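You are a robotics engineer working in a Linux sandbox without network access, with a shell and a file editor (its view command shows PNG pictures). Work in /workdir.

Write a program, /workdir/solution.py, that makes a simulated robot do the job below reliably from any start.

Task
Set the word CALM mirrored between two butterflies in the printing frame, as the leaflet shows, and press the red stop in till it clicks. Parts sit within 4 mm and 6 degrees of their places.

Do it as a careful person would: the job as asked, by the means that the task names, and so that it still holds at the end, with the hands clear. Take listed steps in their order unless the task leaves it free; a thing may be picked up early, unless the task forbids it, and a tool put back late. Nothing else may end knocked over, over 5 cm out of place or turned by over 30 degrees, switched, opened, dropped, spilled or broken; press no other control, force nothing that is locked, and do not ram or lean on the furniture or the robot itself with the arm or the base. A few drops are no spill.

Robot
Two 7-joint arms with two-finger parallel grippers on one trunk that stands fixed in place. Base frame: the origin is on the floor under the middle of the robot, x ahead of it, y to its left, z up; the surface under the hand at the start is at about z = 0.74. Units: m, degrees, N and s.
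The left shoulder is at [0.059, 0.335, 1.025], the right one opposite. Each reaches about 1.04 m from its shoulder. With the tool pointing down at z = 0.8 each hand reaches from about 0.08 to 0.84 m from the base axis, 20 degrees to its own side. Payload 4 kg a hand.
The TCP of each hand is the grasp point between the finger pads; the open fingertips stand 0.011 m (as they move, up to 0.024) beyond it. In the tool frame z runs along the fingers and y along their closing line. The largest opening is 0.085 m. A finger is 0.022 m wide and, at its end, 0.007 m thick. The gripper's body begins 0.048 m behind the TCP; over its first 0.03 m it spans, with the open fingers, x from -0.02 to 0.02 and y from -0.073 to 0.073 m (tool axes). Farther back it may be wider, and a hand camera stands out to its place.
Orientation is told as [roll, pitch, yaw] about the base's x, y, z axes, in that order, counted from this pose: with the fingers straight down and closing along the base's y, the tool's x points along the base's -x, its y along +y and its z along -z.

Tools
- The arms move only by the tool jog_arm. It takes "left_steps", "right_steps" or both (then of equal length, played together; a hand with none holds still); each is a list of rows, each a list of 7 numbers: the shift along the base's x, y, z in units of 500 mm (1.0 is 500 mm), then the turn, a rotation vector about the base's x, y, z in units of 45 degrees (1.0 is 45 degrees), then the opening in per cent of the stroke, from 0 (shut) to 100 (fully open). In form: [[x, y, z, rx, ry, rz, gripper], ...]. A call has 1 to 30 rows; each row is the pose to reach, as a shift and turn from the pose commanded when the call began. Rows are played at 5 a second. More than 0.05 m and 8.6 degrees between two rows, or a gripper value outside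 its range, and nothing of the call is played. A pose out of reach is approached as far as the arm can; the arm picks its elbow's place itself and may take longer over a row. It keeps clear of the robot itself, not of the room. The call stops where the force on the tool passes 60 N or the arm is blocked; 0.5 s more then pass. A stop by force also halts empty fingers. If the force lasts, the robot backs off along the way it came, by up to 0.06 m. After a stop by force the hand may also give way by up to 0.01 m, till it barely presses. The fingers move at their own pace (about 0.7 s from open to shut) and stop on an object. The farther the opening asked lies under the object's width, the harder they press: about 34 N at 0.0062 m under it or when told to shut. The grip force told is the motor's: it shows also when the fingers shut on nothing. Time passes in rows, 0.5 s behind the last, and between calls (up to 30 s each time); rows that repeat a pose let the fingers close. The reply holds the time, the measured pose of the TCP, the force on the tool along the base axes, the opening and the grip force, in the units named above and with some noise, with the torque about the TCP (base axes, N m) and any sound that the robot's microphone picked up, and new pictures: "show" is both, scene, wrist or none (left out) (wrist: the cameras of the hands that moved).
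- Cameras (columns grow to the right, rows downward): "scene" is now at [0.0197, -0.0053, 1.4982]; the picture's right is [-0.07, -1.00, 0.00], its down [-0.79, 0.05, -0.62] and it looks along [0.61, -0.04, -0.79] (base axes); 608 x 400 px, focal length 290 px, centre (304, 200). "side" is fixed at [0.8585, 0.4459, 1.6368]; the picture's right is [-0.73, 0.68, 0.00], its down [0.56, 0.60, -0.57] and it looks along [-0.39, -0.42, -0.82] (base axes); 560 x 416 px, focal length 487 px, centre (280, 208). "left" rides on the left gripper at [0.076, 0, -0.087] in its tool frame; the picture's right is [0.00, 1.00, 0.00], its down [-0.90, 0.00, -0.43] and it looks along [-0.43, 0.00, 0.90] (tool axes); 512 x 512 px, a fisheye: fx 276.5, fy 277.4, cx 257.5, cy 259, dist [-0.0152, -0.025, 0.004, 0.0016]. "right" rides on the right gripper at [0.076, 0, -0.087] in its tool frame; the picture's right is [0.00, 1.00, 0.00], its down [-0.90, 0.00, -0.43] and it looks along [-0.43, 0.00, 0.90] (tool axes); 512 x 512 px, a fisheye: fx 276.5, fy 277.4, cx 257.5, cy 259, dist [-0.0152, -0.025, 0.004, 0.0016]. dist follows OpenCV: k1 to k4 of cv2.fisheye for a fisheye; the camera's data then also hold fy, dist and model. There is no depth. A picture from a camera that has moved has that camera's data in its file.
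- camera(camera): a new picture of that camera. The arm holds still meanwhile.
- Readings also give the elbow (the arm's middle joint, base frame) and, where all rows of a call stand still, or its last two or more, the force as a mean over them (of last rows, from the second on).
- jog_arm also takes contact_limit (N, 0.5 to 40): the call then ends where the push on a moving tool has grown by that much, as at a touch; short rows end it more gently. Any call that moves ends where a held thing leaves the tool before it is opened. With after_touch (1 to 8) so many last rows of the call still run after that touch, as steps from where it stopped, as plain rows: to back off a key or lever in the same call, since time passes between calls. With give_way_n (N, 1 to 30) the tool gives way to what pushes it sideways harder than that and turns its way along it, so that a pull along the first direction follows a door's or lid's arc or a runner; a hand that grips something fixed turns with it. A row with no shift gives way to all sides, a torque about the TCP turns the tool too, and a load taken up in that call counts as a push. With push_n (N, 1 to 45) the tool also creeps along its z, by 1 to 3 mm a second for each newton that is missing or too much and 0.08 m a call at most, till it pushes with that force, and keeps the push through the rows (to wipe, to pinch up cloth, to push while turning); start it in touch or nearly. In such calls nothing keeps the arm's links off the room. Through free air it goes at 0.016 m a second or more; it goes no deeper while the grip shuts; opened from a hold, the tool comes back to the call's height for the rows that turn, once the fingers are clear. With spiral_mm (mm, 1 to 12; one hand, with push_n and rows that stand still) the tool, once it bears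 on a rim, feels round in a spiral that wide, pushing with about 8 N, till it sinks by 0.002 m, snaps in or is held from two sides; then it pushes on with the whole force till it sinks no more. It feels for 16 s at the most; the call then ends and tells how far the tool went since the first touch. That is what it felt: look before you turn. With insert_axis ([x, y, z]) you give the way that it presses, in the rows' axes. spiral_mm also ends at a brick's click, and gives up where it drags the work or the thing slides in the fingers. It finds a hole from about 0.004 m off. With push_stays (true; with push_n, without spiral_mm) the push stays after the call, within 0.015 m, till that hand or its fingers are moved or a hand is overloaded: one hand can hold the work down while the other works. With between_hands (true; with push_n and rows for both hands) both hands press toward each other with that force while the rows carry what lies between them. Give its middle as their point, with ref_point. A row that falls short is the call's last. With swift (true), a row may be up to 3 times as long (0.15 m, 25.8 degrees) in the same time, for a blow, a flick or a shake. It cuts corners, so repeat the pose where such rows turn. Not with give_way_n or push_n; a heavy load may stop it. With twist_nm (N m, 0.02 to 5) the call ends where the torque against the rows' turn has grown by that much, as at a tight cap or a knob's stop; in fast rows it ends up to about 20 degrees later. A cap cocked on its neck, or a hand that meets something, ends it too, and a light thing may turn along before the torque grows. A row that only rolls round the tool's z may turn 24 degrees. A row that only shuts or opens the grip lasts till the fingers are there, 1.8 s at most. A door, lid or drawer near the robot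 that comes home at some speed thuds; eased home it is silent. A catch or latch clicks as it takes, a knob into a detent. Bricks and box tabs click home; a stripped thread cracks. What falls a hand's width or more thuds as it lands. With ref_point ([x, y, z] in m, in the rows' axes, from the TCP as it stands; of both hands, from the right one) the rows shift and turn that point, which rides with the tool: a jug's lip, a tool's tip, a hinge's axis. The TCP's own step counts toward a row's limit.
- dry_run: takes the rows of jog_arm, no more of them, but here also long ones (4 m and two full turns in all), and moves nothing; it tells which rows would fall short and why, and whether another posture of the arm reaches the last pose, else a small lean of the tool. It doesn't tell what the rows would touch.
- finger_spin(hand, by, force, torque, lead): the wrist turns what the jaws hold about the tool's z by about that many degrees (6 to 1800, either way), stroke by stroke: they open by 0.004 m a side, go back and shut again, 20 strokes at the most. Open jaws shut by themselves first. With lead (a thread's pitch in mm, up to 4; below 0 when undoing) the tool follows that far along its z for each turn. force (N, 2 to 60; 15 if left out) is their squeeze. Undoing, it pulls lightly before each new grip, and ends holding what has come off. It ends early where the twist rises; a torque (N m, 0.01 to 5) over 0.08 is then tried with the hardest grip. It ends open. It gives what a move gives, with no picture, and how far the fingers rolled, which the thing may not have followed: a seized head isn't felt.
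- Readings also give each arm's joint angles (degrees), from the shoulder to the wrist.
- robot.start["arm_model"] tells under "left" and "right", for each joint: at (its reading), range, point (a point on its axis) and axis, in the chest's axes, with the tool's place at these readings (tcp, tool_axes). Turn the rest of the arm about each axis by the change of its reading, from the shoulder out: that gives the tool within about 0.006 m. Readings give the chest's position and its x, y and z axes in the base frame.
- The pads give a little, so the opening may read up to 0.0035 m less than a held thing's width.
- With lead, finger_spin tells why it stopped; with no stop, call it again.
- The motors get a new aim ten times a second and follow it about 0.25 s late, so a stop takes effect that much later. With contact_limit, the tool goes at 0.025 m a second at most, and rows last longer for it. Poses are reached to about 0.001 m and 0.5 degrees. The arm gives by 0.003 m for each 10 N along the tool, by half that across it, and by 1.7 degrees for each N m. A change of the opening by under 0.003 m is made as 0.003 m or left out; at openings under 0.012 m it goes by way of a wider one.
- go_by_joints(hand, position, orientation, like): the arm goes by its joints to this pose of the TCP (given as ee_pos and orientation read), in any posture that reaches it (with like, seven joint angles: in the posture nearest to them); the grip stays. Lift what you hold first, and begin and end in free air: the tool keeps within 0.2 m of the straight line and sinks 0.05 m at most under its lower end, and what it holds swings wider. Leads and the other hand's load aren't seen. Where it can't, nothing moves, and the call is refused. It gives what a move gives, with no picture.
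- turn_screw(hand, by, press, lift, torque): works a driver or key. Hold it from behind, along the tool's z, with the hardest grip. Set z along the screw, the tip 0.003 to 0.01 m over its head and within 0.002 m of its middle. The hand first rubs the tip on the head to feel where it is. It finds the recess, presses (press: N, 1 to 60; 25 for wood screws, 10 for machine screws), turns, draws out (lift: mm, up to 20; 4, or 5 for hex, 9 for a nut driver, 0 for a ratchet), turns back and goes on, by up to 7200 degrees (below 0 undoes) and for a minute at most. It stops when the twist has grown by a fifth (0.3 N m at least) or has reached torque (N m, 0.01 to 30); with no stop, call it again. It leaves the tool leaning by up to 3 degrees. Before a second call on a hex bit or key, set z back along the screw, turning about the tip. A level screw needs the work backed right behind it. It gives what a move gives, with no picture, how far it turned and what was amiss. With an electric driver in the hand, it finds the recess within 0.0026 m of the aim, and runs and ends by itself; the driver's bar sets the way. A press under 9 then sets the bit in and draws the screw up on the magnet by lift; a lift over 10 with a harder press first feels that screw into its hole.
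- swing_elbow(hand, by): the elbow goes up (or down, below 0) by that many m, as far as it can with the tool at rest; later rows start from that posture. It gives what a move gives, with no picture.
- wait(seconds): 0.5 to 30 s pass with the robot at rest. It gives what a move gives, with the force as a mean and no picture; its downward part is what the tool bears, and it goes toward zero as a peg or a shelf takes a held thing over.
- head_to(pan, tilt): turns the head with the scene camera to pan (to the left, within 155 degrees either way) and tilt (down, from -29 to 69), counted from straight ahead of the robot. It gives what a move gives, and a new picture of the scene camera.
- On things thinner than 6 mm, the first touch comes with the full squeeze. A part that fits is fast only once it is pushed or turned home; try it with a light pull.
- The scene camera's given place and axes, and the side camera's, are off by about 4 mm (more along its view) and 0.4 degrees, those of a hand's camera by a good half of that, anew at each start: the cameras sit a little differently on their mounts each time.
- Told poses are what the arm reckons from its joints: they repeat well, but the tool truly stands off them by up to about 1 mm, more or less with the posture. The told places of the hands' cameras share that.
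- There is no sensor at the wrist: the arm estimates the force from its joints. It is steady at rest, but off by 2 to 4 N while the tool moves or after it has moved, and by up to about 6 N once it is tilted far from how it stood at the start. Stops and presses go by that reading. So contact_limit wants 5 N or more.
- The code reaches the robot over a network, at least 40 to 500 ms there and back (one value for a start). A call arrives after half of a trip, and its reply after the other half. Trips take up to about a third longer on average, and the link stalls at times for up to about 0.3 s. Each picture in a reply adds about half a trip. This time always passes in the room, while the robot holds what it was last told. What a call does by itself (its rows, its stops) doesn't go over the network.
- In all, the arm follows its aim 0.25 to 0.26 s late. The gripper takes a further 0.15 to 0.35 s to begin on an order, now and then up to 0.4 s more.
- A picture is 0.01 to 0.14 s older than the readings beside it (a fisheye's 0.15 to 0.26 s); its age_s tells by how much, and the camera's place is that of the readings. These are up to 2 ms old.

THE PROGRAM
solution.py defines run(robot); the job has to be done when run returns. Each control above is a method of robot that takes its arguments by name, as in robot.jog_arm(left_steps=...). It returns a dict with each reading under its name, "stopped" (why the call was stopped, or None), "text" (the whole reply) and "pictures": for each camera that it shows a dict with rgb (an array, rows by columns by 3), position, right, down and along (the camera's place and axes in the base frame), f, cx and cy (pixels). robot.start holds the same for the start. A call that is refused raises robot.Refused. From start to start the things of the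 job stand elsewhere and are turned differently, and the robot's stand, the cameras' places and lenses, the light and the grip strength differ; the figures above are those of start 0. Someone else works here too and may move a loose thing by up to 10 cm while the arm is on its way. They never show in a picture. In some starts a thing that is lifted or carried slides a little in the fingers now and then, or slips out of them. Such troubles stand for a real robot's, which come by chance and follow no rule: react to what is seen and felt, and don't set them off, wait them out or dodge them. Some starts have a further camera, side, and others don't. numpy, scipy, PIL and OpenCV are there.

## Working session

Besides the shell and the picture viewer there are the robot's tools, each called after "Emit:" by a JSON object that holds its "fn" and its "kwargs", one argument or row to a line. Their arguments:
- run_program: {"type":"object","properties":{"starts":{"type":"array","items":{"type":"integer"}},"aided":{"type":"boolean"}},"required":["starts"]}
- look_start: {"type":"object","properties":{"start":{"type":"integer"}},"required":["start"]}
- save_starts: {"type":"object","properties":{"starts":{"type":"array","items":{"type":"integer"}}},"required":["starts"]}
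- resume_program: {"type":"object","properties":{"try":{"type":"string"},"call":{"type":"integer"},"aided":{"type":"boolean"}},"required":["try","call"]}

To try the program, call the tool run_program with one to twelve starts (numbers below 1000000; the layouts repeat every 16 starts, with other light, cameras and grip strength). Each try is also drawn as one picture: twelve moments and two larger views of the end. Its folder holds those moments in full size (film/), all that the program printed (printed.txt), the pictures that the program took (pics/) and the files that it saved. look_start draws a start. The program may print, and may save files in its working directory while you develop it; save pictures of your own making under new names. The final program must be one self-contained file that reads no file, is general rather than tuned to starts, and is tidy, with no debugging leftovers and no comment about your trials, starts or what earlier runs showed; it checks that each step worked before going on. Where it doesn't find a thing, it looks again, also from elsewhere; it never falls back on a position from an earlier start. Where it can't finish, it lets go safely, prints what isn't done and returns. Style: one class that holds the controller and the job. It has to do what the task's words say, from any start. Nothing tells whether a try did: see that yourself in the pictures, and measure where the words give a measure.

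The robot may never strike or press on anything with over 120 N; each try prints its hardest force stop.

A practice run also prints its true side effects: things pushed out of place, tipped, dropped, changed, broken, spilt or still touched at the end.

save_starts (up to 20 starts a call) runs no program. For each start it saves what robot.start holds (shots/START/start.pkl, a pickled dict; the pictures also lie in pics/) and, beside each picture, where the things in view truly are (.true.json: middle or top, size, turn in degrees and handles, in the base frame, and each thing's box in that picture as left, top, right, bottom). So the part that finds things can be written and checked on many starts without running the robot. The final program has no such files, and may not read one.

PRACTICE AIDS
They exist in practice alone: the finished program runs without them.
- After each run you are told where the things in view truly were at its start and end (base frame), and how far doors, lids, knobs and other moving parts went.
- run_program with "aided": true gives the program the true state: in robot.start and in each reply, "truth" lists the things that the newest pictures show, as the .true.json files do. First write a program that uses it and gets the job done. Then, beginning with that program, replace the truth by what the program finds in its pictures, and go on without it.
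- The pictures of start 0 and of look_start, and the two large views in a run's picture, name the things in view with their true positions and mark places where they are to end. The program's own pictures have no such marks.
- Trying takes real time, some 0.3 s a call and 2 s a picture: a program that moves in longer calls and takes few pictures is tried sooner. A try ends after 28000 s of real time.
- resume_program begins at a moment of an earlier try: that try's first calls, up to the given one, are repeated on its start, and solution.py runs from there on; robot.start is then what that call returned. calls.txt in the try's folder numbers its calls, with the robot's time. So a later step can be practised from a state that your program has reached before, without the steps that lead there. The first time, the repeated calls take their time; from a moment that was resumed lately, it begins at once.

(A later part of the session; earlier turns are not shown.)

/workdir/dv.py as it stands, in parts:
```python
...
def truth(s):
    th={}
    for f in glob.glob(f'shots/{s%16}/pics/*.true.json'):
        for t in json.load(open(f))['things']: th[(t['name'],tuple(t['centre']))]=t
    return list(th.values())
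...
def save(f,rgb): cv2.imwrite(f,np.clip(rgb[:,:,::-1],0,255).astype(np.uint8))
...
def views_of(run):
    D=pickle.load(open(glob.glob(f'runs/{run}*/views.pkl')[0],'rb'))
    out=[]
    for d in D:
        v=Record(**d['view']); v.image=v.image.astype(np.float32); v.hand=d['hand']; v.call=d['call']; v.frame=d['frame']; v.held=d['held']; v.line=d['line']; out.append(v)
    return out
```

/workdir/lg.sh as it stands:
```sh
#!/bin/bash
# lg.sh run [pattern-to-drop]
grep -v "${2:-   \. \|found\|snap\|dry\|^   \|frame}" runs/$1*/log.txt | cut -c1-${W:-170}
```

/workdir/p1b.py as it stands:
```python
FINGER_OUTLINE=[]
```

View /workdir/runs/012_start0/film.png

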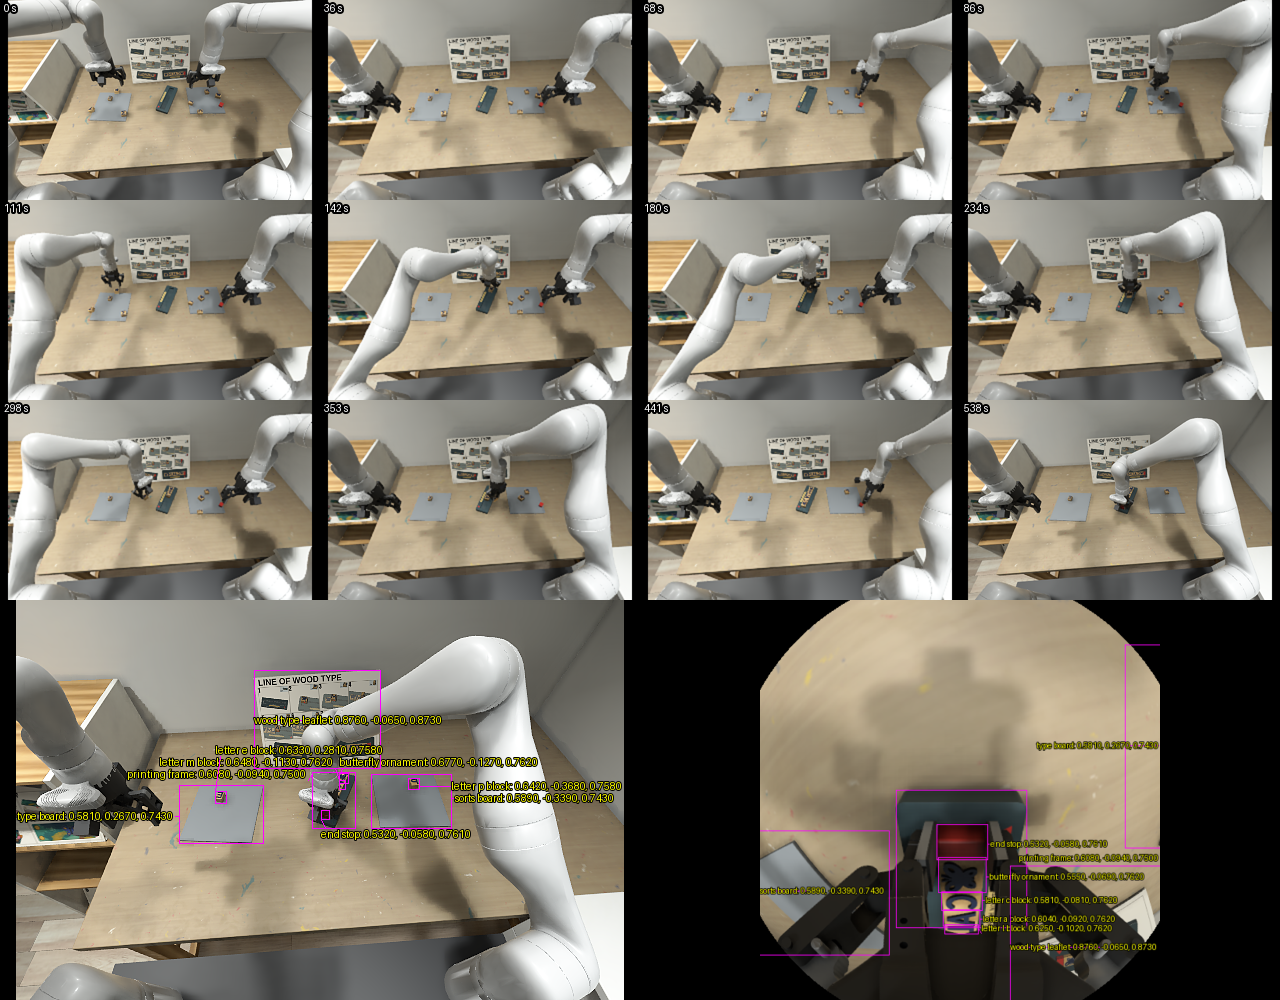

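```bash
cd /workdir && cat mont.py | head -20; ls runs; python3 -c "
import cv2,glob,numpy as np
fs=sorted(glob.glob('runs/00[1-3]*/pics/*.png'))+sorted(glob.glob('runs/000*/pics/*.png'))
fs=[f for f in fs if 'left' in f or 'right' in f]
print(len(fs))
ims=[]
for f in fs[:70]:
    im=cv2.resize(cv2.imread(f),(128,128)); cv2.putText(im,f[5:8]+':'+f.split('/')[-1][:5],(2,12),0,0.4,(0,255,255),1); ims.append(im)
while len(ims)%10: ims.append(ims[0]*0)
cv2.imwrite('v/a.png',np.vstack([np.hstack(ims[i:i+10]) for i in range(0,len(ims),10)]))
"
```

```text
import sys,cv2,numpy as np
def mont(files,out,cols=3,scale=1.0,crop=None):
    ims=[]
    for f in files:
        im=cv2.imread(f)
        if crop: im=im[crop[1]:crop[3],crop[0]:crop[2]]
        im=cv2.resize(im,None,fx=scale,fy=scale,interpolation=cv2.INTER_CUBIC if scale>1 else cv2.INTER_AREA)
        cv2.putText(im,f.split('/')[-1][:-4],(3,14),0,0.5,(0,255,255),1)
        ims.append(im)
    h=max(i.shape[0] for i in ims); w=max(i.shape[1] for i in ims)
    ims=[cv2.copyMakeBorder(i,0,h-i.shape[0],0,w-i.shape[1],0) for i in ims]
    while len(ims)%cols: ims.append(np.zeros_like(ims[0]))
    cv2.imwrite(out,np.vstack([np.hstack(ims[i:i+cols]) for i in range(0,len(ims),cols)]))
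if __name__=='__main__':
    mont(sys.argv[4:],sys.argv[1],int(sys.argv[2]),float(sys.argv[3]))
002_start14
003_start14
004_start0
004_start11
004_start14
004_start2
005_start14
006_start13
007_start3
008_start3
009_start3
009_start9
010_start0
010_start3
011_start0
011_start3
012_start0
24
```

View /workdir/v/a.png

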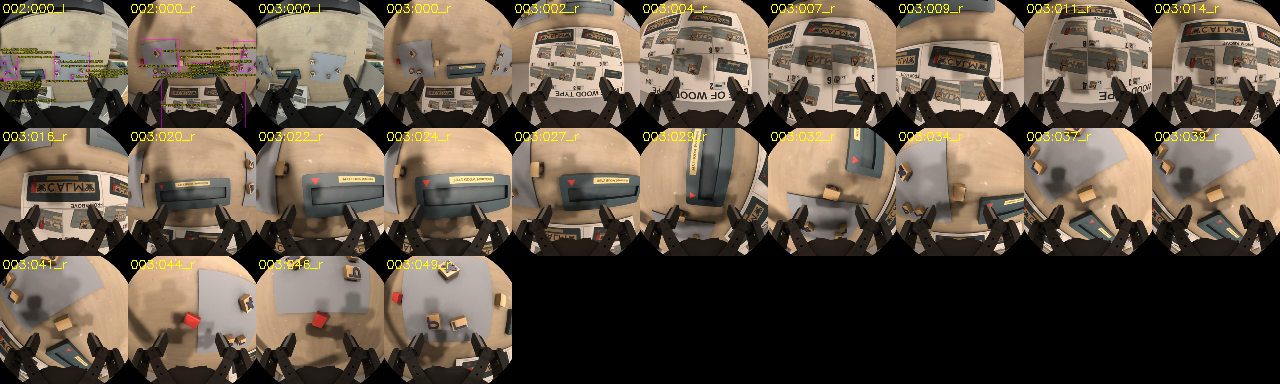

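```bash
cd /workdir && python3 -c "
import cv2,numpy as np
def L(n,crop,s):
    im=cv2.imread(f'runs/003_start14/pics/{n}_right.png'); im=im[crop[1]:crop[3],crop[0]:crop[2]]; im=cv2.rotate(im,cv2.ROTATE_180); return cv2.resize(im,None,fx=s,fy=s,interpolation=cv2.INTER_CUBIC)
a=L('014',(30,40,330,340),2.2); b=L('016',(60,60,360,360),2.2); c=L('009',(100,60,400,360),2.2); d=L('024',(40,100,340,400),2.2)
cv2.imwrite('v/a.png',np.vstack([np.hstack([a,b]),np.hstack([c,d])]))
"
```

```text
(no output)
```

View /workdir/v/a.png

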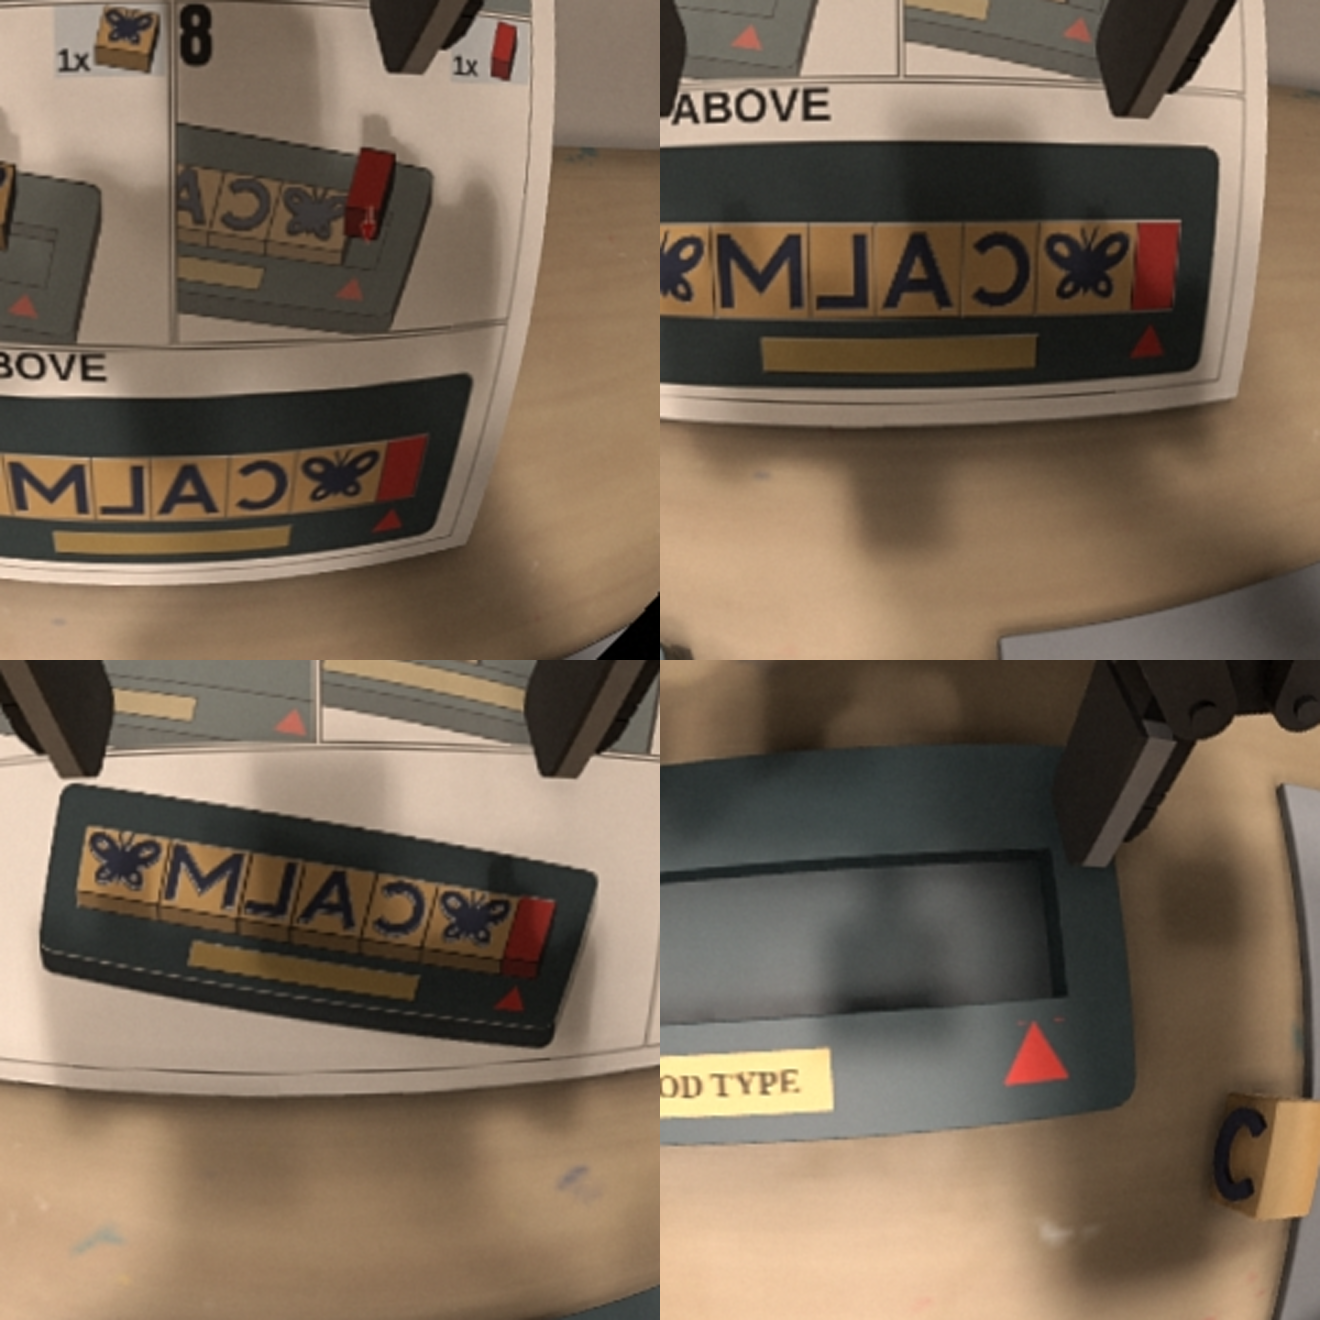

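```bash
cd /workdir && python3 -c "
exec(open('dv.py').read())
for s in range(16):
    for t in truth(s):
        if t['name'].startswith('end') or (s in (0,3) and t['name'].startswith(('letter m','print'))): print(s,{k:v for k,v in t.items() if k!='box'})
"; ./lg.sh 011_start3 "found\|snap\|dry" | tail -42
```

```text
0 {'name': 'printing frame', 'centre': [0.607, -0.094, 0.75], 'size': [0.218, 0.08, 0.02], 'yaw': 155.0, 'tilt': 0, 'foot_top_z': [0.74, 0.76]}
0 {'name': 'letter m block', 'centre': [0.507, 0.182, 0.758], 'size': [0.031, 0.03, 0.023], 'yaw': 4.0, 'tilt': 0, 'foot_top_z': [0.746, 0.769]}
0 {'name': 'end stop', 'centre': [0.531, -0.431, 0.754], 'size': [0.016, 0.03, 0.023], 'yaw': 57.0, 'tilt': 90, 'foot_top_z': [0.746, 0.762]}
1 {'name': 'end stop', 'centre': [0.652, -0.47, 0.754], 'size': [0.016, 0.03, 0.023], 'yaw': -97.0, 'tilt': 90, 'foot_top_z': [0.746, 0.762]}
2 {'name': 'end stop', 'centre': [0.548, -0.489, 0.754], 'size': [0.016, 0.03, 0.023], 'yaw': -69.0, 'tilt': 90, 'foot_top_z': [0.746, 0.762]}
3 {'name': 'printing frame', 'centre': [0.657, 0.018, 0.75], 'size': [0.218, 0.08, 0.02], 'yaw': -2.0, 'tilt': 0, 'foot_top_z': [0.74, 0.76]}
3 {'name': 'letter m block', 'centre': [0.652, 0.359, 0.758], 'size': [0.031, 0.03, 0.023], 'yaw': -103.0, 'tilt': 0, 'foot_top_z': [0.746, 0.769]}
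3 {'name': 'end stop', 'centre': [0.631, -0.44, 0.757], 'size': [0.016, 0.03, 0.023], 'yaw': -89.0, 'tilt': 0, 'foot_top_z': [0.746, 0.769]}
4 {'name': 'end stop', 'centre': [0.623, -0.347, 0.754], 'size': [0.016, 0.03, 0.023], 'yaw': -121.0, 'tilt': 90, 'foot_top_z': [0.746, 0.762]}
5 {'name': 'end stop', 'centre': [0.653, -0.58, 0.754], 'size': [0.016, 0.03, 0.023], 'yaw': -55.0, 'tilt': 90, 'foot_top_z': [0.746, 0.762]}
6 {'name': 'end stop', 'centre': [0.608, -0.563, 0.754], 'size': [0.016, 0.03, 0.023], 'yaw': -164.0, 'tilt': 90, 'foot_top_z': [0.746, 0.762]}
7 {'name': 'end stop', 'centre': [0.605, -0.44, 0.754], 'size': [0.016, 0.03, 0.023], 'yaw': -92.0, 'tilt': 90, 'foot_top_z': [0.746, 0.762]}
8 {'name': 'end stop', 'centre': [0.633, -0.41, 0.754], 'size': [0.016, 0.03, 0.023], 'yaw': 22.0, 'tilt': 90, 'foot_top_z': [0.746, 0.762]}
9 {'name': 'end stop', 'centre': [0.589, -0.406, 0.757], 'size': [0.016, 0.03, 0.023], 'yaw': -79.0, 'tilt': 0, 'foot_top_z': [0.746, 0.769]}
10 {'name': 'end stop', 'centre': [0.486, -0.466, 0.754], 'size': [0.016, 0.03, 0.023], 'yaw': -97.0, 'tilt': 90, 'foot_top_z': [0.746, 0.762]}
11 {'name': 'end stop', 'centre': [0.512, -0.406, 0.754], 'size': [0.016, 0.03, 0.023], 'yaw': -136.0, 'tilt': 90, 'foot_top_z': [0.746, 0.762]}
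12 {'name': 'end stop', 'centre': [0.625, -0.566, 0.752], 'size': [0.016, 0.03, 0.023], 'yaw': -107.0, 'tilt': 69, 'foot_top_z': [0.739, 0.764]}
13 {'name': 'end stop', 'centre': [0.605, -0.431, 0.751], 'size': [0.016, 0.03, 0.023], 'yaw': -116.0, 'tilt': 66, 'foot_top_z': [0.739, 0.763]}
14 {'name': 'end stop', 'centre': [0.57, -0.486, 0.751], 'size': [0.016, 0.03, 0.023], 'yaw': -89.0, 'tilt': 85, 'foot_top_z': [0.74, 0.763]}
15 {'name': 'end stop', 'centre': [0.577, -0.403, 0.748], 'size': [0.016, 0.03, 0.023], 'yaw': -19.0, 'tilt': 90, 'foot_top_z': [0.74, 0.756]}
[205 387s] frame [657.12  18.32 760.1 ] -1.652 0.869
[206 389s]    . r 6  [742.   15.2 816.3] [  0.2 -20.1  -1.9] F [ 0.2 -0.3 -0.3] gap 30.0 q [ 46  44  59 128]  
[207 389s] held 0.481 [-0.32 -0.14 -0.13] [ 0.01  0.05 -0.02]
[207 389s] held 0.657 [-1.91 -0.11  2.83] [ 0.01  3.81 -0.02]
[207 389s] frame [657.02  18.2  759.96] -1.683 0.852
[208 391s]    . r 2  [738.4  15.9 813.7] [  0.2 -23.7  -1.9] F [-0.7 -0.6  0.1] gap 30.0 q [ 53  47  53 123]  
[209 393s]    . r 5 {'contact_limit': 7} [739.   15.5 800.3] [  0.2 -23.7  -1.9] F [ 0.5 -0.3  0.8] gap 30.0 q [ 53  47  52 122]  
[209 393s] above [ 1.53 -0.32 12.45] lowest 0
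[210 394s]    . r 3 {'contact_limit': 7} [738.5  15.7 799. ] [  0.2 -23.7  -2. ] F [ 1.1 -0.3  0.7] gap 30.0 q [ 53  47  52 122]  
[210 394s] entry [ 1.02 -0.14 11.15]
[211 397s]    . r 10 {'contact_limit': 8} [738.4  15.2 789.9] [  0.2 -23.8  -2. ] F [ 2.9 -1.6  2.3] gap 30.0 q [ 54  48  51 121]  
[211 397s] lowered False [ 0.98 -0.65  2.06]
[212 398s]    . r 4 {'contact_limit': 5} [739.2  15.3 786.6] [  0.3 -24.1  -2. ] F [ 2.  -0.7  3.8] gap 30.0 q [ 54  48  50 121]  
[212 398s] seated False [ 1.91 -0.48 -1.22]
[213 400s]    . r 2  [737.9  15.5 785.4] [  0.3 -24.1  -2. ] F [0.4 0.2 0.8] gap 42.2 q [ 54  48  50 120]  
[214 401s]    . r 5  [730.2  15.6 819. ] [  0.3 -24.1  -2. ] F [-0.7  0.  -0.6] gap 42.2 q [ 56  47  52 121]  
[215 403s]    . r 5  [729.3  15.5 838.3] [  0.3 -24.1  -1.9] F [-0.5 -0.4 -0.3] gap 85.1 q [ 55  46  54 122]  
[216 403s] frame [655.99  18.02 759.82] -1.713 0.903
[216 403s] check stop 0.00 [737.42  16.06 766.75] yaw 2.1 tilt 2 [-2.54  0.47  4.42] [ 1.7  -0.82  3.8 ]
[217 408s]    . r 16  [742.2  21.5 825.5] [ 17.8   9.  -90.2] F [0.4 0.3 0.4] gap 0.0 q [49 22 51 51]  
[218 410s]    . r 4 {'contact_limit': 7} [742.3  23.2 810.2] [ 17.8   9.  -90.2] F [ 1.2 -0.4  1.2] gap 0.0 q [50 22 49 50]  
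[219 414s]    . r 15 {'contact_limit': 5} [742.5  22.  799.8] [ 17.8   9.  -90.2] F [0.6 0.2 2.5] gap 0.0 q [50 22 48 50] stopped in row 15 (right hand): the force on the
[220 416s]    . r 8 {'push_n': 8} [745.5  22.7 798.9] [ 18.2   9.  -90.2] F [ 0.  -1.   8.1] gap 0.0 q [50 22 48 50]  
[220 416s] press 8 [ 3.22  0.54 -1.54] False
[221 418s]    . r 8 {'push_n': 12} [746.1  22.8 798.5] [ 18.2   9.  -90.2] F [-2.3 -2.3 11.9] gap 0.0 q [50 22 48 50]  
[221 418s] press 12 [ 3.82  0.64 -1.94] False
[222 421s]    . r 8 {'push_n': 16} [750.2  23.1 797.5] [ 18.6   8.9 -90.2] F [-2.7 -3.9 15.1] gap 0.0 q [49 22 48 50]  
[222 421s] press 16 [ 7.92  0.94 -2.94] False
[223 423s]    . r 8 {'push_n': 20} [758.4  24.4 787.6] [ 19.    9.3 -90.4] F [ 3.4 -2.6 15.3] gap 0.0 q [47 22 47 50]  
[223 423s] press 20 [ 16.12   2.24 -12.84] False
[224 426s]    . r 8 {'push_n': 25} [761.2  25.  785.1] [ 19.1   9.1 -90.5] F [-2.3 -6.1 24.7] gap 0.0 q [46 22 48 50]  
[224 426s] press 25 [ 18.92   2.84 -15.34] False
[225 428s]    . r 8 {'push_n': 30} [761.4  25.2 784.9] [ 19.1   8.9 -90.6] F [-6.8 -8.8 28.1] gap 0.0 q [45 22 48 50]  
[225 428s] press 30 [ 19.12   3.04 -15.54] False
[226 430s]    . r 8 {'push_n': 35} [761.6  25.3 784.8] [ 19.    8.8 -90.6] F [-10.6 -10.3  32.2] gap 0.0 q [45 22 48 50]  
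[226 430s] press 35 [ 19.32   3.14 -15.64] False
[227 432s]    . r 8 {'push_n': 40} [761.6  25.6 784.7] [ 19.1   8.8 -90.7] F [-12.6 -11.2  35.7] gap 0.0 q [45 22 48 50]  
[227 432s] press 40 [ 19.32   3.44 -15.74] False
[228 435s]    . r 8 {'push_n': 45} [762.   25.9 784.5] [ 19.    8.6 -90.8] F [-17.  -13.6  40.9] gap 0.0 q [44 22 49 50]  
[228 435s] press 45 [ 19.72   3.74 -15.94] False
[229 437s]    . r 9  [760.   28.3 790.1] [ 18.1   9.1 -90.4] F [ 3.  -1.3  2.2] gap 0.0 q [44 22 50 51]  
[230 442s]    . r 20  [ 378.5 -358.3  998.7] [-0.4  0.1  0.1] F [ 1.6  0.5 -0.5] gap 84.7 q [109  16  67 167]  
```

```bash
cd /workdir && cat > solution.py <<'EOF'
import numpy as np
def run(robot):
    r = robot.start
    std = set(r.keys()) | {"right_mean force", "left_mean force", "truth"}
    h = "right"
    def show(k, r):
        extra = [l for l in r["text"].split("\n") if l.split(":")[0] not in std]
        c = robot.camera(camera=h)
        extra += [l for l in c["text"].split("\n") if l.split(":")[0] not in std and "picture" not in l]
        t = c.get("truth")
        t = t["things"] if isinstance(t, dict) else t
        s = [(x["centre"], x["yaw"], x["tilt"], x["foot_top_z"]) for x in t if x["name"].startswith("end")]
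        print(k, np.round(np.array(r[h+"_ee_pos"])*1000,1), r[h+"_ft_force"], s, extra, r["stopped"] or "", [k for k in r if k not in std])
    r = robot.jog_arm(right_steps=[[0,0,-0.002*i,0,0,0,0] for i in range(1,7)])
    show(-1, r)
    for k in range(14):
        r = robot.jog_arm(right_steps=[[0,0,-0.002 if k < 7 else -0.005,0,0,0,0]]*3)
        show(k, r)
EOF
```

```text
(no output)
```

Emit:
{"fn": "resume_program", "kwargs": {
  "try": "011_start0",
  "call": 256,
  "aided": true
}}

```text
start 0: the program ran to its end; ended at 534 s after 30 calls; force stops 0; side effects: type stop is still touched; picture: runs/013_start0/film.png
truly, at the start (base frame, m): printing frame middle [0.607, -0.094, 0.75], turned 155.0 degrees; butterfly ornament middle [0.694, 0.245, 0.757], turned -172.0 degrees; letter m block middle [0.507, 0.182, 0.758], turned 4.0 degrees; letter l block middle [0.556, -0.239, 0.758], turned -32.0 degrees; letter a block middle [0.551, 0.386, 0.757], turned 3.0 degrees; letter c block middle [0.485, -0.283, 0.758], turned -1.0 degrees; butterfly ornament middle [0.602, -0.432, 0.758], turned -114.0 degrees; end stop middle [0.531, -0.431, 0.754], turned 57.0 degrees; sorts board middle [0.589, -0.339, 0.743], turned -93.0 degrees; type board middle [0.581, 0.267, 0.743], turned -96.0 degrees; letter e block middle [0.633, 0.281, 0.758], turned -101.0 degrees; letter p block middle [0.642, -0.368, 0.758], turned -89.0 degrees; wood type leaflet middle [0.876, -0.065, 0.873], turned -87.0 degrees
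truly, at the end (base frame, m): printing frame middle [0.608, -0.094, 0.75], turned 155.0 degrees; butterfly ornament middle [0.677, -0.127, 0.762], turned 155.0 degrees; letter m block middle [0.648, -0.113, 0.762], turned 155.0 degrees; letter l block middle [0.625, -0.102, 0.762], turned 155.0 degrees; letter a block middle [0.604, -0.092, 0.762], turned 155.0 degrees; letter c block middle [0.581, -0.081, 0.762], turned 155.0 degrees; butterfly ornament middle [0.555, -0.069, 0.762], turned 155.0 degrees; end stop middle [0.532, -0.058, 0.761], turned -25.0 degrees; sorts board middle [0.589, -0.339, 0.743], turned -93.0 degrees; type board middle [0.581, 0.267, 0.743], turned -96.0 degrees; letter p block middle [0.642, -0.368, 0.758], turned -89.0 degrees; wood type leaflet middle [0.876, -0.065, 0.873], turned -87.0 degrees; letter e block middle [0.633, 0.281, 0.758], turned -101.0 degrees
-1 [525.7 -55.6 792.9] [-1.2, -1.1, -1.5] [([0.531, -0.058, 0.768], -25.0, 178, [0.756, 0.779])] ['taken']  []
0 [525.8 -55.7 792.2] [-0.8, -0.8, -0.4] [([0.531, -0.058, 0.767], -25.0, 178, [0.755, 0.779])] ['taken']  []
1 [525.8 -55.7 791. ] [-0.7, 0.1, -0.8] [([0.531, -0.058, 0.766], -25.0, 178, [0.754, 0.778])] ['taken']  []
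2 [525.9 -55.6 789.8] [-0.6, 0.2, -0.7] [([0.531, -0.058, 0.765], -25.0, 178, [0.753, 0.776])] ['taken']  []
3 [525.9 -55.7 789. ] [-1.0, 0.2, -0.1] [([0.531, -0.058, 0.764], -25.0, 178, [0.752, 0.776])] ['taken']  []
4 [526.  -55.4 787.9] [-1.6, 0.0, 0.5] [([0.531, -0.058, 0.763], -25.0, 178, [0.751, 0.774])] ['taken']  []
5 [525.9 -55.9 787.3] [-1.3, 0.4, 2.4] [([0.531, -0.058, 0.762], -25.0, 178, [0.75, 0.774])] ['taken']  []
6 [525.9 -55.9 787.2] [-1.2, 0.4, 3.7] [([0.531, -0.058, 0.762], -25.0, 178, [0.75, 0.774])] ['taken']  []
7 [525.9 -55.8 787.2] [-2.7, -0.4, 8.9] [([0.531, -0.058, 0.762], -25.0, 178, [0.75, 0.774])] ['taken']  []
8 [526.  -55.7 787.2] [-3.6, -1.1, 12.5] [([0.532, -0.058, 0.762], -25.0, 178, [0.75, 0.773])] ['taken']  []
9 [526.2 -55.6 787.1] [-5.1, -2.3, 17.4] [([0.532, -0.058, 0.762], -25.0, 179, [0.75, 0.773])] ['taken']  []
10 [526.5 -55.7 786.6] [-4.2, -2.8, 19.6] [([0.532, -0.058, 0.761], -25.0, 180, [0.75, 0.773])] ['taken']  []
11 [526.6 -55.7 786.6] [-5.7, -3.3, 23.2] [([0.532, -0.058, 0.761], -25.0, 180, [0.75, 0.773])] ['taken']  []
12 [526.6 -55.6 786.5] [-7.4, -4.2, 28.3] [([0.532, -0.058, 0.761], -25.0, 180, [0.75, 0.773])] ['taken']  []
13 [526.7 -55.6 785.4] [-8.0, -4.4, 28.5] [([0.532, -0.058, 0.761], -25.0, 180, [0.75, 0.773])] ['taken']  []
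```

Emit:
{"fn": "resume_program", "kwargs": {
  "try": "011_start3",
  "call": 210,
  "aided": true
}}

```text
start 3: the program ran to its end; ended at 420 s after 30 calls; force stops 0; side effects: type frame is still touched; type stop is still touched; picture: runs/014_start3/film.png
truly, at the start (base frame, m): printing frame middle [0.657, 0.018, 0.75], turned -2.0 degrees; butterfly ornament middle [0.619, 0.201, 0.758], turned 56.0 degrees; letter m block middle [0.652, 0.359, 0.758], turned -103.0 degrees; letter l block middle [0.76, -0.27, 0.758], turned 166.0 degrees; letter a block middle [0.712, 0.166, 0.758], turned 103.0 degrees; letter c block middle [0.59, -0.379, 0.758], turned -34.0 degrees; butterfly ornament middle [0.583, -0.253, 0.758], turned 12.0 degrees; end stop middle [0.631, -0.44, 0.757], turned -89.0 degrees; sorts board middle [0.679, -0.358, 0.743], turned -89.0 degrees; letter p block middle [0.735, -0.382, 0.758], turned -85.0 degrees; type board middle [0.697, 0.25, 0.743], turned -95.0 degrees; letter e block middle [0.748, 0.265, 0.758], turned -100.0 degrees
truly, at the end (base frame, m): printing frame middle [0.656, 0.018, 0.75], turned -2.0 degrees; butterfly ornament middle [0.579, 0.02, 0.761], turned -2.0 degrees; letter m block middle [0.612, 0.019, 0.761], turned -2.0 degrees; letter l block middle [0.637, 0.019, 0.761], turned -2.0 degrees; letter a block middle [0.661, 0.018, 0.761], turned -2.0 degrees; letter c block middle [0.686, 0.017, 0.761], turned -2.0 degrees; butterfly ornament middle [0.715, 0.017, 0.761], turned -2.0 degrees; end stop middle [0.742, 0.016, 0.762], turned 178.0 degrees; wood type leaflet middle [0.954, -0.1, 0.873], turned -97.0 degrees; type board middle [0.697, 0.25,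 0.743], turned -95.0 degrees; letter e block middle [0.748, 0.265, 0.758], turned -100.0 degrees; sorts board middle [0.679, -0.358, 0.743], turned -89.0 degrees; letter p block middle [0.735, -0.382, 0.758], turned -85.0 degrees
-1 [738.7  16.  793.1] [2.0, -1.1, 1.2] [([0.741, 0.016, 0.769], 179.0, 3, [0.757, 0.781])] ['taken']  []
0 [738.4  15.8 792.4] [3.2, -0.9, 1.5] [([0.74, 0.016, 0.769], 179.0, 3, [0.757, 0.781])] ['taken']  []
1 [738.8  15.4 791.3] [2.3, -0.8, 1.4] [([0.741, 0.016, 0.768], 179.0, 3, [0.756, 0.78])] ['taken']  []
2 [738.4  15.6 790.6] [3.5, -0.5, 1.9] [([0.74, 0.016, 0.767], 179.0, 3, [0.755, 0.779])] ['taken']  []
3 [738.7  15.3 788.6] [3.0, -0.6, 1.5] [([0.74, 0.016, 0.765], 179.0, 3, [0.753, 0.777])] ['taken']  []
4 [738.6  15.2 788.6] [3.0, -0.7, 1.4] [([0.74, 0.016, 0.765], 179.0, 3, [0.753, 0.777])] ['taken']  []
5 [739.2  15.7 787.3] [3.7, -0.2, 0.9] [([0.741, 0.016, 0.764], 179.0, 3, [0.752, 0.776])] ['taken']  []
6 [739.3  15.7 786.8] [3.4, -0.5, 1.7] [([0.741, 0.016, 0.763], 179.0, 3, [0.751, 0.775])] ['taken']  []
7 [739.6  15.6 786.5] [2.5, -1.0, 4.5] [([0.741, 0.016, 0.763], 178.0, 4, [0.751, 0.775])] ['taken']  []
8 [739.7  15.7 786.4] [1.5, -1.7, 6.6] [([0.742, 0.016, 0.763], 178.0, 4, [0.751, 0.775])] ['taken']  []
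9 [739.7  15.9 786.2] [1.1, -2.5, 9.7] [([0.742, 0.016, 0.763], 178.0, 4, [0.751, 0.775])] ['taken']  []
10 [739.8  15.9 786.1] [0.0, -3.1, 11.9] [([0.742, 0.016, 0.762], 178.0, 4, [0.75, 0.774])] ['taken']  []
11 [739.9  15.9 786. ] [-1.2, -3.7, 14.3] [([0.742, 0.016, 0.762], 178.0, 4, [0.75, 0.774])] ['taken']  []
12 [739.8  16.1 785.8] [-2.8, -4.7, 17.8] [([0.742, 0.016, 0.762], 178.0, 4, [0.75, 0.774])] ['taken']  []
13 [739.8  16.1 785.8] [-4.1, -5.2, 20.3] [([0.742, 0.016, 0.762], 178.0, 4, [0.75, 0.774])] ['taken']  []
```

```bash
cd /workdir && cat > solution.py <<'EOF'
import numpy as np
def run(robot):
    r = robot.start
    std = set(r.keys()) | {"right_mean force", "left_mean force", "truth", "taken"}
    h = "right"
    def show(k, r):
        extra = [l for l in r["text"].split("\n") if l.split(":")[0] not in std]
        c = robot.camera(camera="scene") if r["right_finger_gap"] < 0.01 and False else robot.camera(camera=h)
        extra += [l for l in c["text"].split("\n") if l.split(":")[0] not in std and "picture" not in l]
        t = c.get("truth")
        t = t["things"] if isinstance(t, dict) else t
        s = [(x["centre"], x["yaw"], x["tilt"], x["foot_top_z"]) for x in t if x["name"].startswith("end")]
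        print(k, np.round(np.array(r[h+"_ee_pos"])*1000,1), r[h+"_ft_force"], s, extra, r["stopped"] or "", [k for k in r if k not in std])
    if r["right_finger_gap"] > 0.01:
        r = robot.jog_arm(right_steps=[[-0.0045,0.002,-0.002*i,0,0,0,0] for i in range(1,9)])
        show(-1, r)
        for k in range(14):
            r = robot.jog_arm(right_steps=[[0,0,-0.002 if k < 7 else -0.005,0,0,0,0]]*3)
            show(k, r)
    else:
        for k in range(14):
            r = robot.jog_arm(right_steps=[[-0.002,0,-0.005,0,0,0,0]]*3)
            show(k, r)
EOF
```

```text
(no output)
```

Emit:
{"fn": "resume_program", "kwargs": {
  "try": "011_start0",
  "call": 256,
  "aided": true
}}

```text
start 0: the program ran to its end; ended at 534 s after 30 calls; force stops 0; side effects: type frame is still touched; type stop is still touched; picture: runs/015_start0/film.png
truly, at the start (base frame, m): printing frame middle [0.607, -0.094, 0.75], turned 155.0 degrees; butterfly ornament middle [0.694, 0.245, 0.757], turned -172.0 degrees; letter m block middle [0.507, 0.182, 0.758], turned 4.0 degrees; letter l block middle [0.556, -0.239, 0.758], turned -32.0 degrees; letter a block middle [0.551, 0.386, 0.757], turned 3.0 degrees; letter c block middle [0.485, -0.283, 0.758], turned -1.0 degrees; butterfly ornament middle [0.602, -0.432, 0.758], turned -114.0 degrees; end stop middle [0.531, -0.431, 0.754], turned 57.0 degrees; sorts board middle [0.589, -0.339, 0.743], turned -93.0 degrees; type board middle [0.581, 0.267, 0.743], turned -96.0 degrees; letter e block middle [0.633, 0.281, 0.758], turned -101.0 degrees; letter p block middle [0.642, -0.368, 0.758], turned -89.0 degrees; wood type leaflet middle [0.876, -0.065, 0.873], turned -87.0 degrees
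truly, at the end (base frame, m): printing frame middle [0.608, -0.094, 0.75], turned 155.0 degrees; butterfly ornament middle [0.677, -0.127, 0.761], turned 155.0 degrees; letter m block middle [0.648, -0.113, 0.761], turned 155.0 degrees; letter l block middle [0.625, -0.102, 0.761], turned 155.0 degrees; letter a block middle [0.604, -0.092, 0.761], turned 155.0 degrees; letter c block middle [0.581, -0.081, 0.761], turned 155.0 degrees; butterfly ornament middle [0.554, -0.069, 0.761], turned 155.0 degrees; end stop middle [0.53, -0.057, 0.761], turned -25.0 degrees; sorts board middle [0.589, -0.339, 0.743], turned -93.0 degrees; type board middle [0.581, 0.267, 0.743], turned -96.0 degrees; letter p block middle [0.642, -0.368, 0.758], turned -89.0 degrees; wood type leaflet middle [0.876, -0.065, 0.873], turned -87.0 degrees; letter e block middle [0.633, 0.281, 0.758], turned -101.0 degrees
-1 [523.6 -55.2 790.6] [0.8, -1.1, -0.9] [([0.529, -0.058, 0.765], -25.0, 178, [0.753, 0.777])] []  []
0 [523.7 -55.3 789.7] [-0.5, 0.4, -0.4] [([0.529, -0.058, 0.764], -25.0, 178, [0.752, 0.776])] []  []
1 [523.7 -55.4 788.4] [-0.7, 1.1, -0.9] [([0.529, -0.058, 0.763], -25.0, 178, [0.751, 0.775])] []  []
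2 [523.9 -55.4 787.4] [-0.7, 0.4, -0.6] [([0.529, -0.058, 0.762], -25.0, 178, [0.75, 0.774])] []  []
3 [524.  -55.2 787.2] [-0.7, 0.1, 1.3] [([0.529, -0.057, 0.762], -25.0, 178, [0.75, 0.774])] []  []
4 [524.1 -55.2 787.1] [-1.1, 0.2, 3.9] [([0.529, -0.057, 0.762], -25.0, 178, [0.75, 0.774])] []  []
5 [524.1 -55.2 787.1] [-1.2, 0.0, 4.0] [([0.529, -0.057, 0.762], -25.0, 178, [0.75, 0.774])] []  []
6 [524.1 -55.1 787.1] [-1.8, -0.5, 5.8] [([0.529, -0.057, 0.762], -25.0, 178, [0.75, 0.774])] []  []
7 [524.1 -55.  787.1] [-1.7, -0.9, 10.5] [([0.529, -0.057, 0.762], -25.0, 178, [0.75, 0.774])] []  []
8 [524.1 -55.  787.1] [-2.6, -1.9, 14.2] [([0.53, -0.057, 0.762], -25.0, 178, [0.75, 0.774])] []  []
9 [524.4 -55.1 786.4] [-3.4, -2.0, 18.7] [([0.53, -0.057, 0.761], -25.0, 180, [0.75, 0.773])] []  []
10 [524.5 -55.1 786.4] [-5.5, -2.9, 23.2] [([0.53, -0.057, 0.761], -25.0, 180, [0.75, 0.773])] []  []
11 [524.5 -55.  786.3] [-6.9, -3.5, 26.7] [([0.53, -0.057, 0.761], -25.0, 180, [0.75, 0.773])] []  []
12 [524.7 -55.  785.1] [-6.7, -5.1, 30.1] [([0.53, -0.057, 0.761], -25.0, 180, [0.75, 0.773])] []  []
13 [525.1 -55.  784.1] [-7.7, -5.3, 33.1] [([0.53, -0.057, 0.761], -25.0, 180, [0.75, 0.773])] []  []
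```

Emit:
{"fn": "resume_program", "kwargs": {
  "try": "011_start3",
  "call": 219,
  "aided": true
}}

```text
start 3: the program ran to its end; ended at 438 s after 28 calls; force stops 0; side effects: type stop is still touched; picture: runs/016_start3/film.png
truly, at the start (base frame, m): printing frame middle [0.657, 0.018, 0.75], turned -2.0 degrees; butterfly ornament middle [0.619, 0.201, 0.758], turned 56.0 degrees; letter m block middle [0.652, 0.359, 0.758], turned -103.0 degrees; letter l block middle [0.76, -0.27, 0.758], turned 166.0 degrees; letter a block middle [0.712, 0.166, 0.758], turned 103.0 degrees; letter c block middle [0.59, -0.379, 0.758], turned -34.0 degrees; butterfly ornament middle [0.583, -0.253, 0.758], turned 12.0 degrees; end stop middle [0.631, -0.44, 0.757], turned -89.0 degrees; sorts board middle [0.679, -0.358, 0.743], turned -89.0 degrees; letter p block middle [0.735, -0.382, 0.758], turned -85.0 degrees; type board middle [0.697, 0.25, 0.743], turned -95.0 degrees; letter e block middle [0.748, 0.265, 0.758], turned -100.0 degrees
truly, at the end (base frame, m): printing frame middle [0.656, 0.018, 0.75], turned -2.0 degrees; butterfly ornament middle [0.579, 0.02, 0.762], turned -2.0 degrees; letter m block middle [0.612, 0.019, 0.762], turned -2.0 degrees; letter l block middle [0.637, 0.019, 0.762], turned -2.0 degrees; letter a block middle [0.661, 0.018, 0.762], turned -2.0 degrees; letter c block middle [0.686, 0.017, 0.762], turned -2.0 degrees; butterfly ornament middle [0.715, 0.017, 0.762], turned -2.0 degrees; end stop middle [0.742, 0.016, 0.762], turned 178.0 degrees; type board middle [0.697, 0.25, 0.743], turned -95.0 degrees; wood type leaflet middle [0.954, -0.1, 0.873], turned -97.0 degrees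; letter e block middle [0.748, 0.265, 0.758], turned -100.0 degrees; sorts board middle [0.679, -0.358, 0.743], turned -89.0 degrees; letter p block middle [0.735, -0.382, 0.758], turned -85.0 degrees
0 [741.7  21.6 799.5] [1.7, 0.5, 4.8] [([0.742, 0.015, 0.763], 178.0, 1, [0.751, 0.774])] []  []
1 [741.3  21.9 799.4] [2.0, 0.0, 6.2] [([0.742, 0.016, 0.763], 178.0, 0, [0.751, 0.774])] []  []
2 [741.3  21.7 799.3] [1.6, 0.2, 7.9] [([0.742, 0.016, 0.763], 178.0, 1, [0.751, 0.774])] []  []
3 [741.3  21.8 799.2] [1.7, -0.2, 10.8] [([0.742, 0.016, 0.763], 178.0, 1, [0.751, 0.774])] []  []
4 [741.2  21.9 799.1] [1.9, -0.3, 12.6] [([0.742, 0.016, 0.763], 178.0, 1, [0.751, 0.774])] []  []
5 [741.7  22.6 798.8] [2.8, 0.0, 14.9] [([0.742, 0.016, 0.762], 178.0, 3, [0.75, 0.775])] []  []
6 [741.   21.7 798. ] [3.3, -0.5, 16.4] [([0.742, 0.016, 0.762], 178.0, 0, [0.75, 0.773])] ['heard: snap']  ['heard']
7 [741.   21.7 797.9] [2.8, -0.6, 19.3] [([0.742, 0.016, 0.762], 178.0, 0, [0.75, 0.773])] []  []
8 [740.9  21.7 797.9] [3.1, -0.8, 21.0] [([0.742, 0.016, 0.762], 178.0, 0, [0.75, 0.773])] []  []
9 [740.8  21.7 797.8] [2.9, -1.4, 23.9] [([0.742, 0.016, 0.762], 178.0, 0, [0.75, 0.773])] []  []
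10 [740.7  21.7 797.8] [3.2, -1.8, 25.7] [([0.742, 0.016, 0.762], 178.0, 0, [0.75, 0.773])] []  []
11 [740.6  21.7 797.7] [3.3, -2.2, 28.5] [([0.742, 0.016, 0.762], 178.0, 0, [0.75, 0.773])] []  []
12 [740.5  21.7 797.7] [4.0, -2.4, 30.1] [([0.742, 0.016, 0.762], 178.0, 0, [0.75, 0.773])] []  []
13 [740.5  22.1 798.3] [-1.5, -0.1, 4.4] [([0.742, 0.016, 0.762], 178.0, 0, [0.75, 0.773])] ['stops so far: 1', 'stopped in row 3 (right hand): the arm was blocked (hand on something outside); the commanded pose is now the measured one'] stopped in row 3 (right hand): the arm was blocked (hand on something outside); the commanded pose is now the measured one ['stops so far', 'stopped in row 3 (right hand)']
```

```bash
cd /workdir && python3 -c "
exec(open('dv.py').read())
ims=[]
for run in ('011_start0','011_start3','009_start9'):
    V=views_of(run)
    for i,v in enumerate(V):
        im=v.image; m=(im[...,0]>1.9*im[...,1]+10)&(im[...,0]>1.9*im[...,2]+10)
        n,lab,st,c=cv2.connectedComponentsWithStats(m.astype(np.uint8))
        if n<2: continue
        k=1+st[1:,4].argmax()
        if st[k,4]<1300: continue
        o=c[k].astype(int)-60
        t=cv2.warpAffine(im,np.array([[2.6,0,-o[0]*2.6],[0,2.6,-o[1]*2.6]]),(312,312),flags=cv2.INTER_CUBIC)
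        t=(255*(t.clip(0,255)/255)**0.7).astype(np.uint8).copy(); cv2.putText(t,f'{run[4:]} {i} c{v.call}',(3,14),0,0.5,(255,255,0),1); ims.append(t)
print(len(ims))
while len(ims)%5: ims.append(ims[0]*0)
save('v/a.png',np.vstack([np.hstack(ims[i:i+5]) for i in range(0,len(ims),5)]))
"
```

```text
19
```

View /workdir/v/a.png

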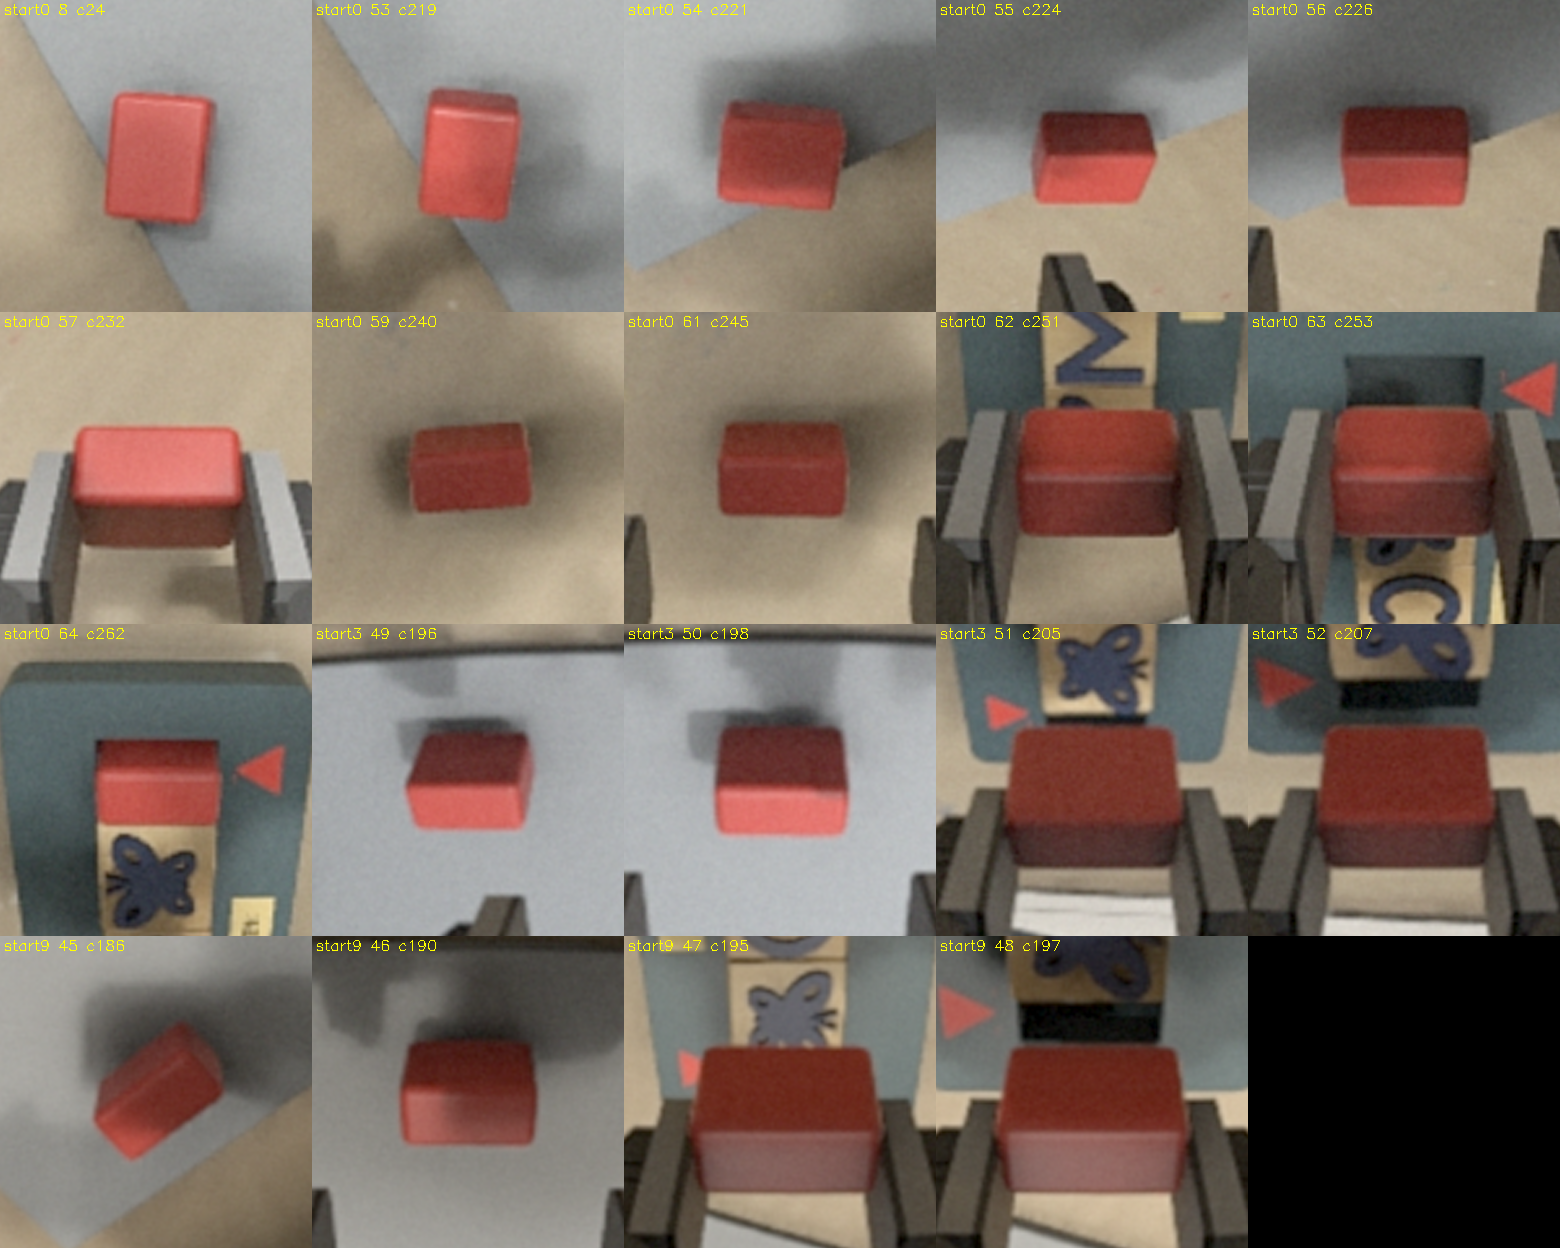

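```bash
cd /workdir && cat > solution.py <<'EOF'
import numpy as np
def run(robot):
    r = robot.start
    std = set(r.keys()) | {"right_mean force", "left_mean force", "truth", "taken"}
    h = "right"
    def show(k, r):
        extra = [l for l in r["text"].split("\n") if l.split(":")[0] not in std]
        print(k, np.round(np.array(r[h+"_ee_pos"])*1000,1), r[h+"_ft_force"], extra, r.get("heard"))
    p = np.array(r["right_ee_pos"]) - (0.06, -0.33, 0); p[2] = 0; p /= np.linalg.norm(p)
    axis = -0.3 * p - (0, 0, 1); axis /= np.linalg.norm(axis)
    show(0, r)
    for f in (8, 12, 16, 20, 25, 30):
        r = robot.jog_arm(right_steps=[[0,0,0,0,0,0,0]]*6, push_n=f, insert_axis=axis.tolist())
        show(f, r)
    for k in range(6):
        r = robot.jog_arm(right_steps=[[*(-axis*0.02),0,0,0,0]]*2)
        show(k, r)
EOF
```

```text
(no output)
```

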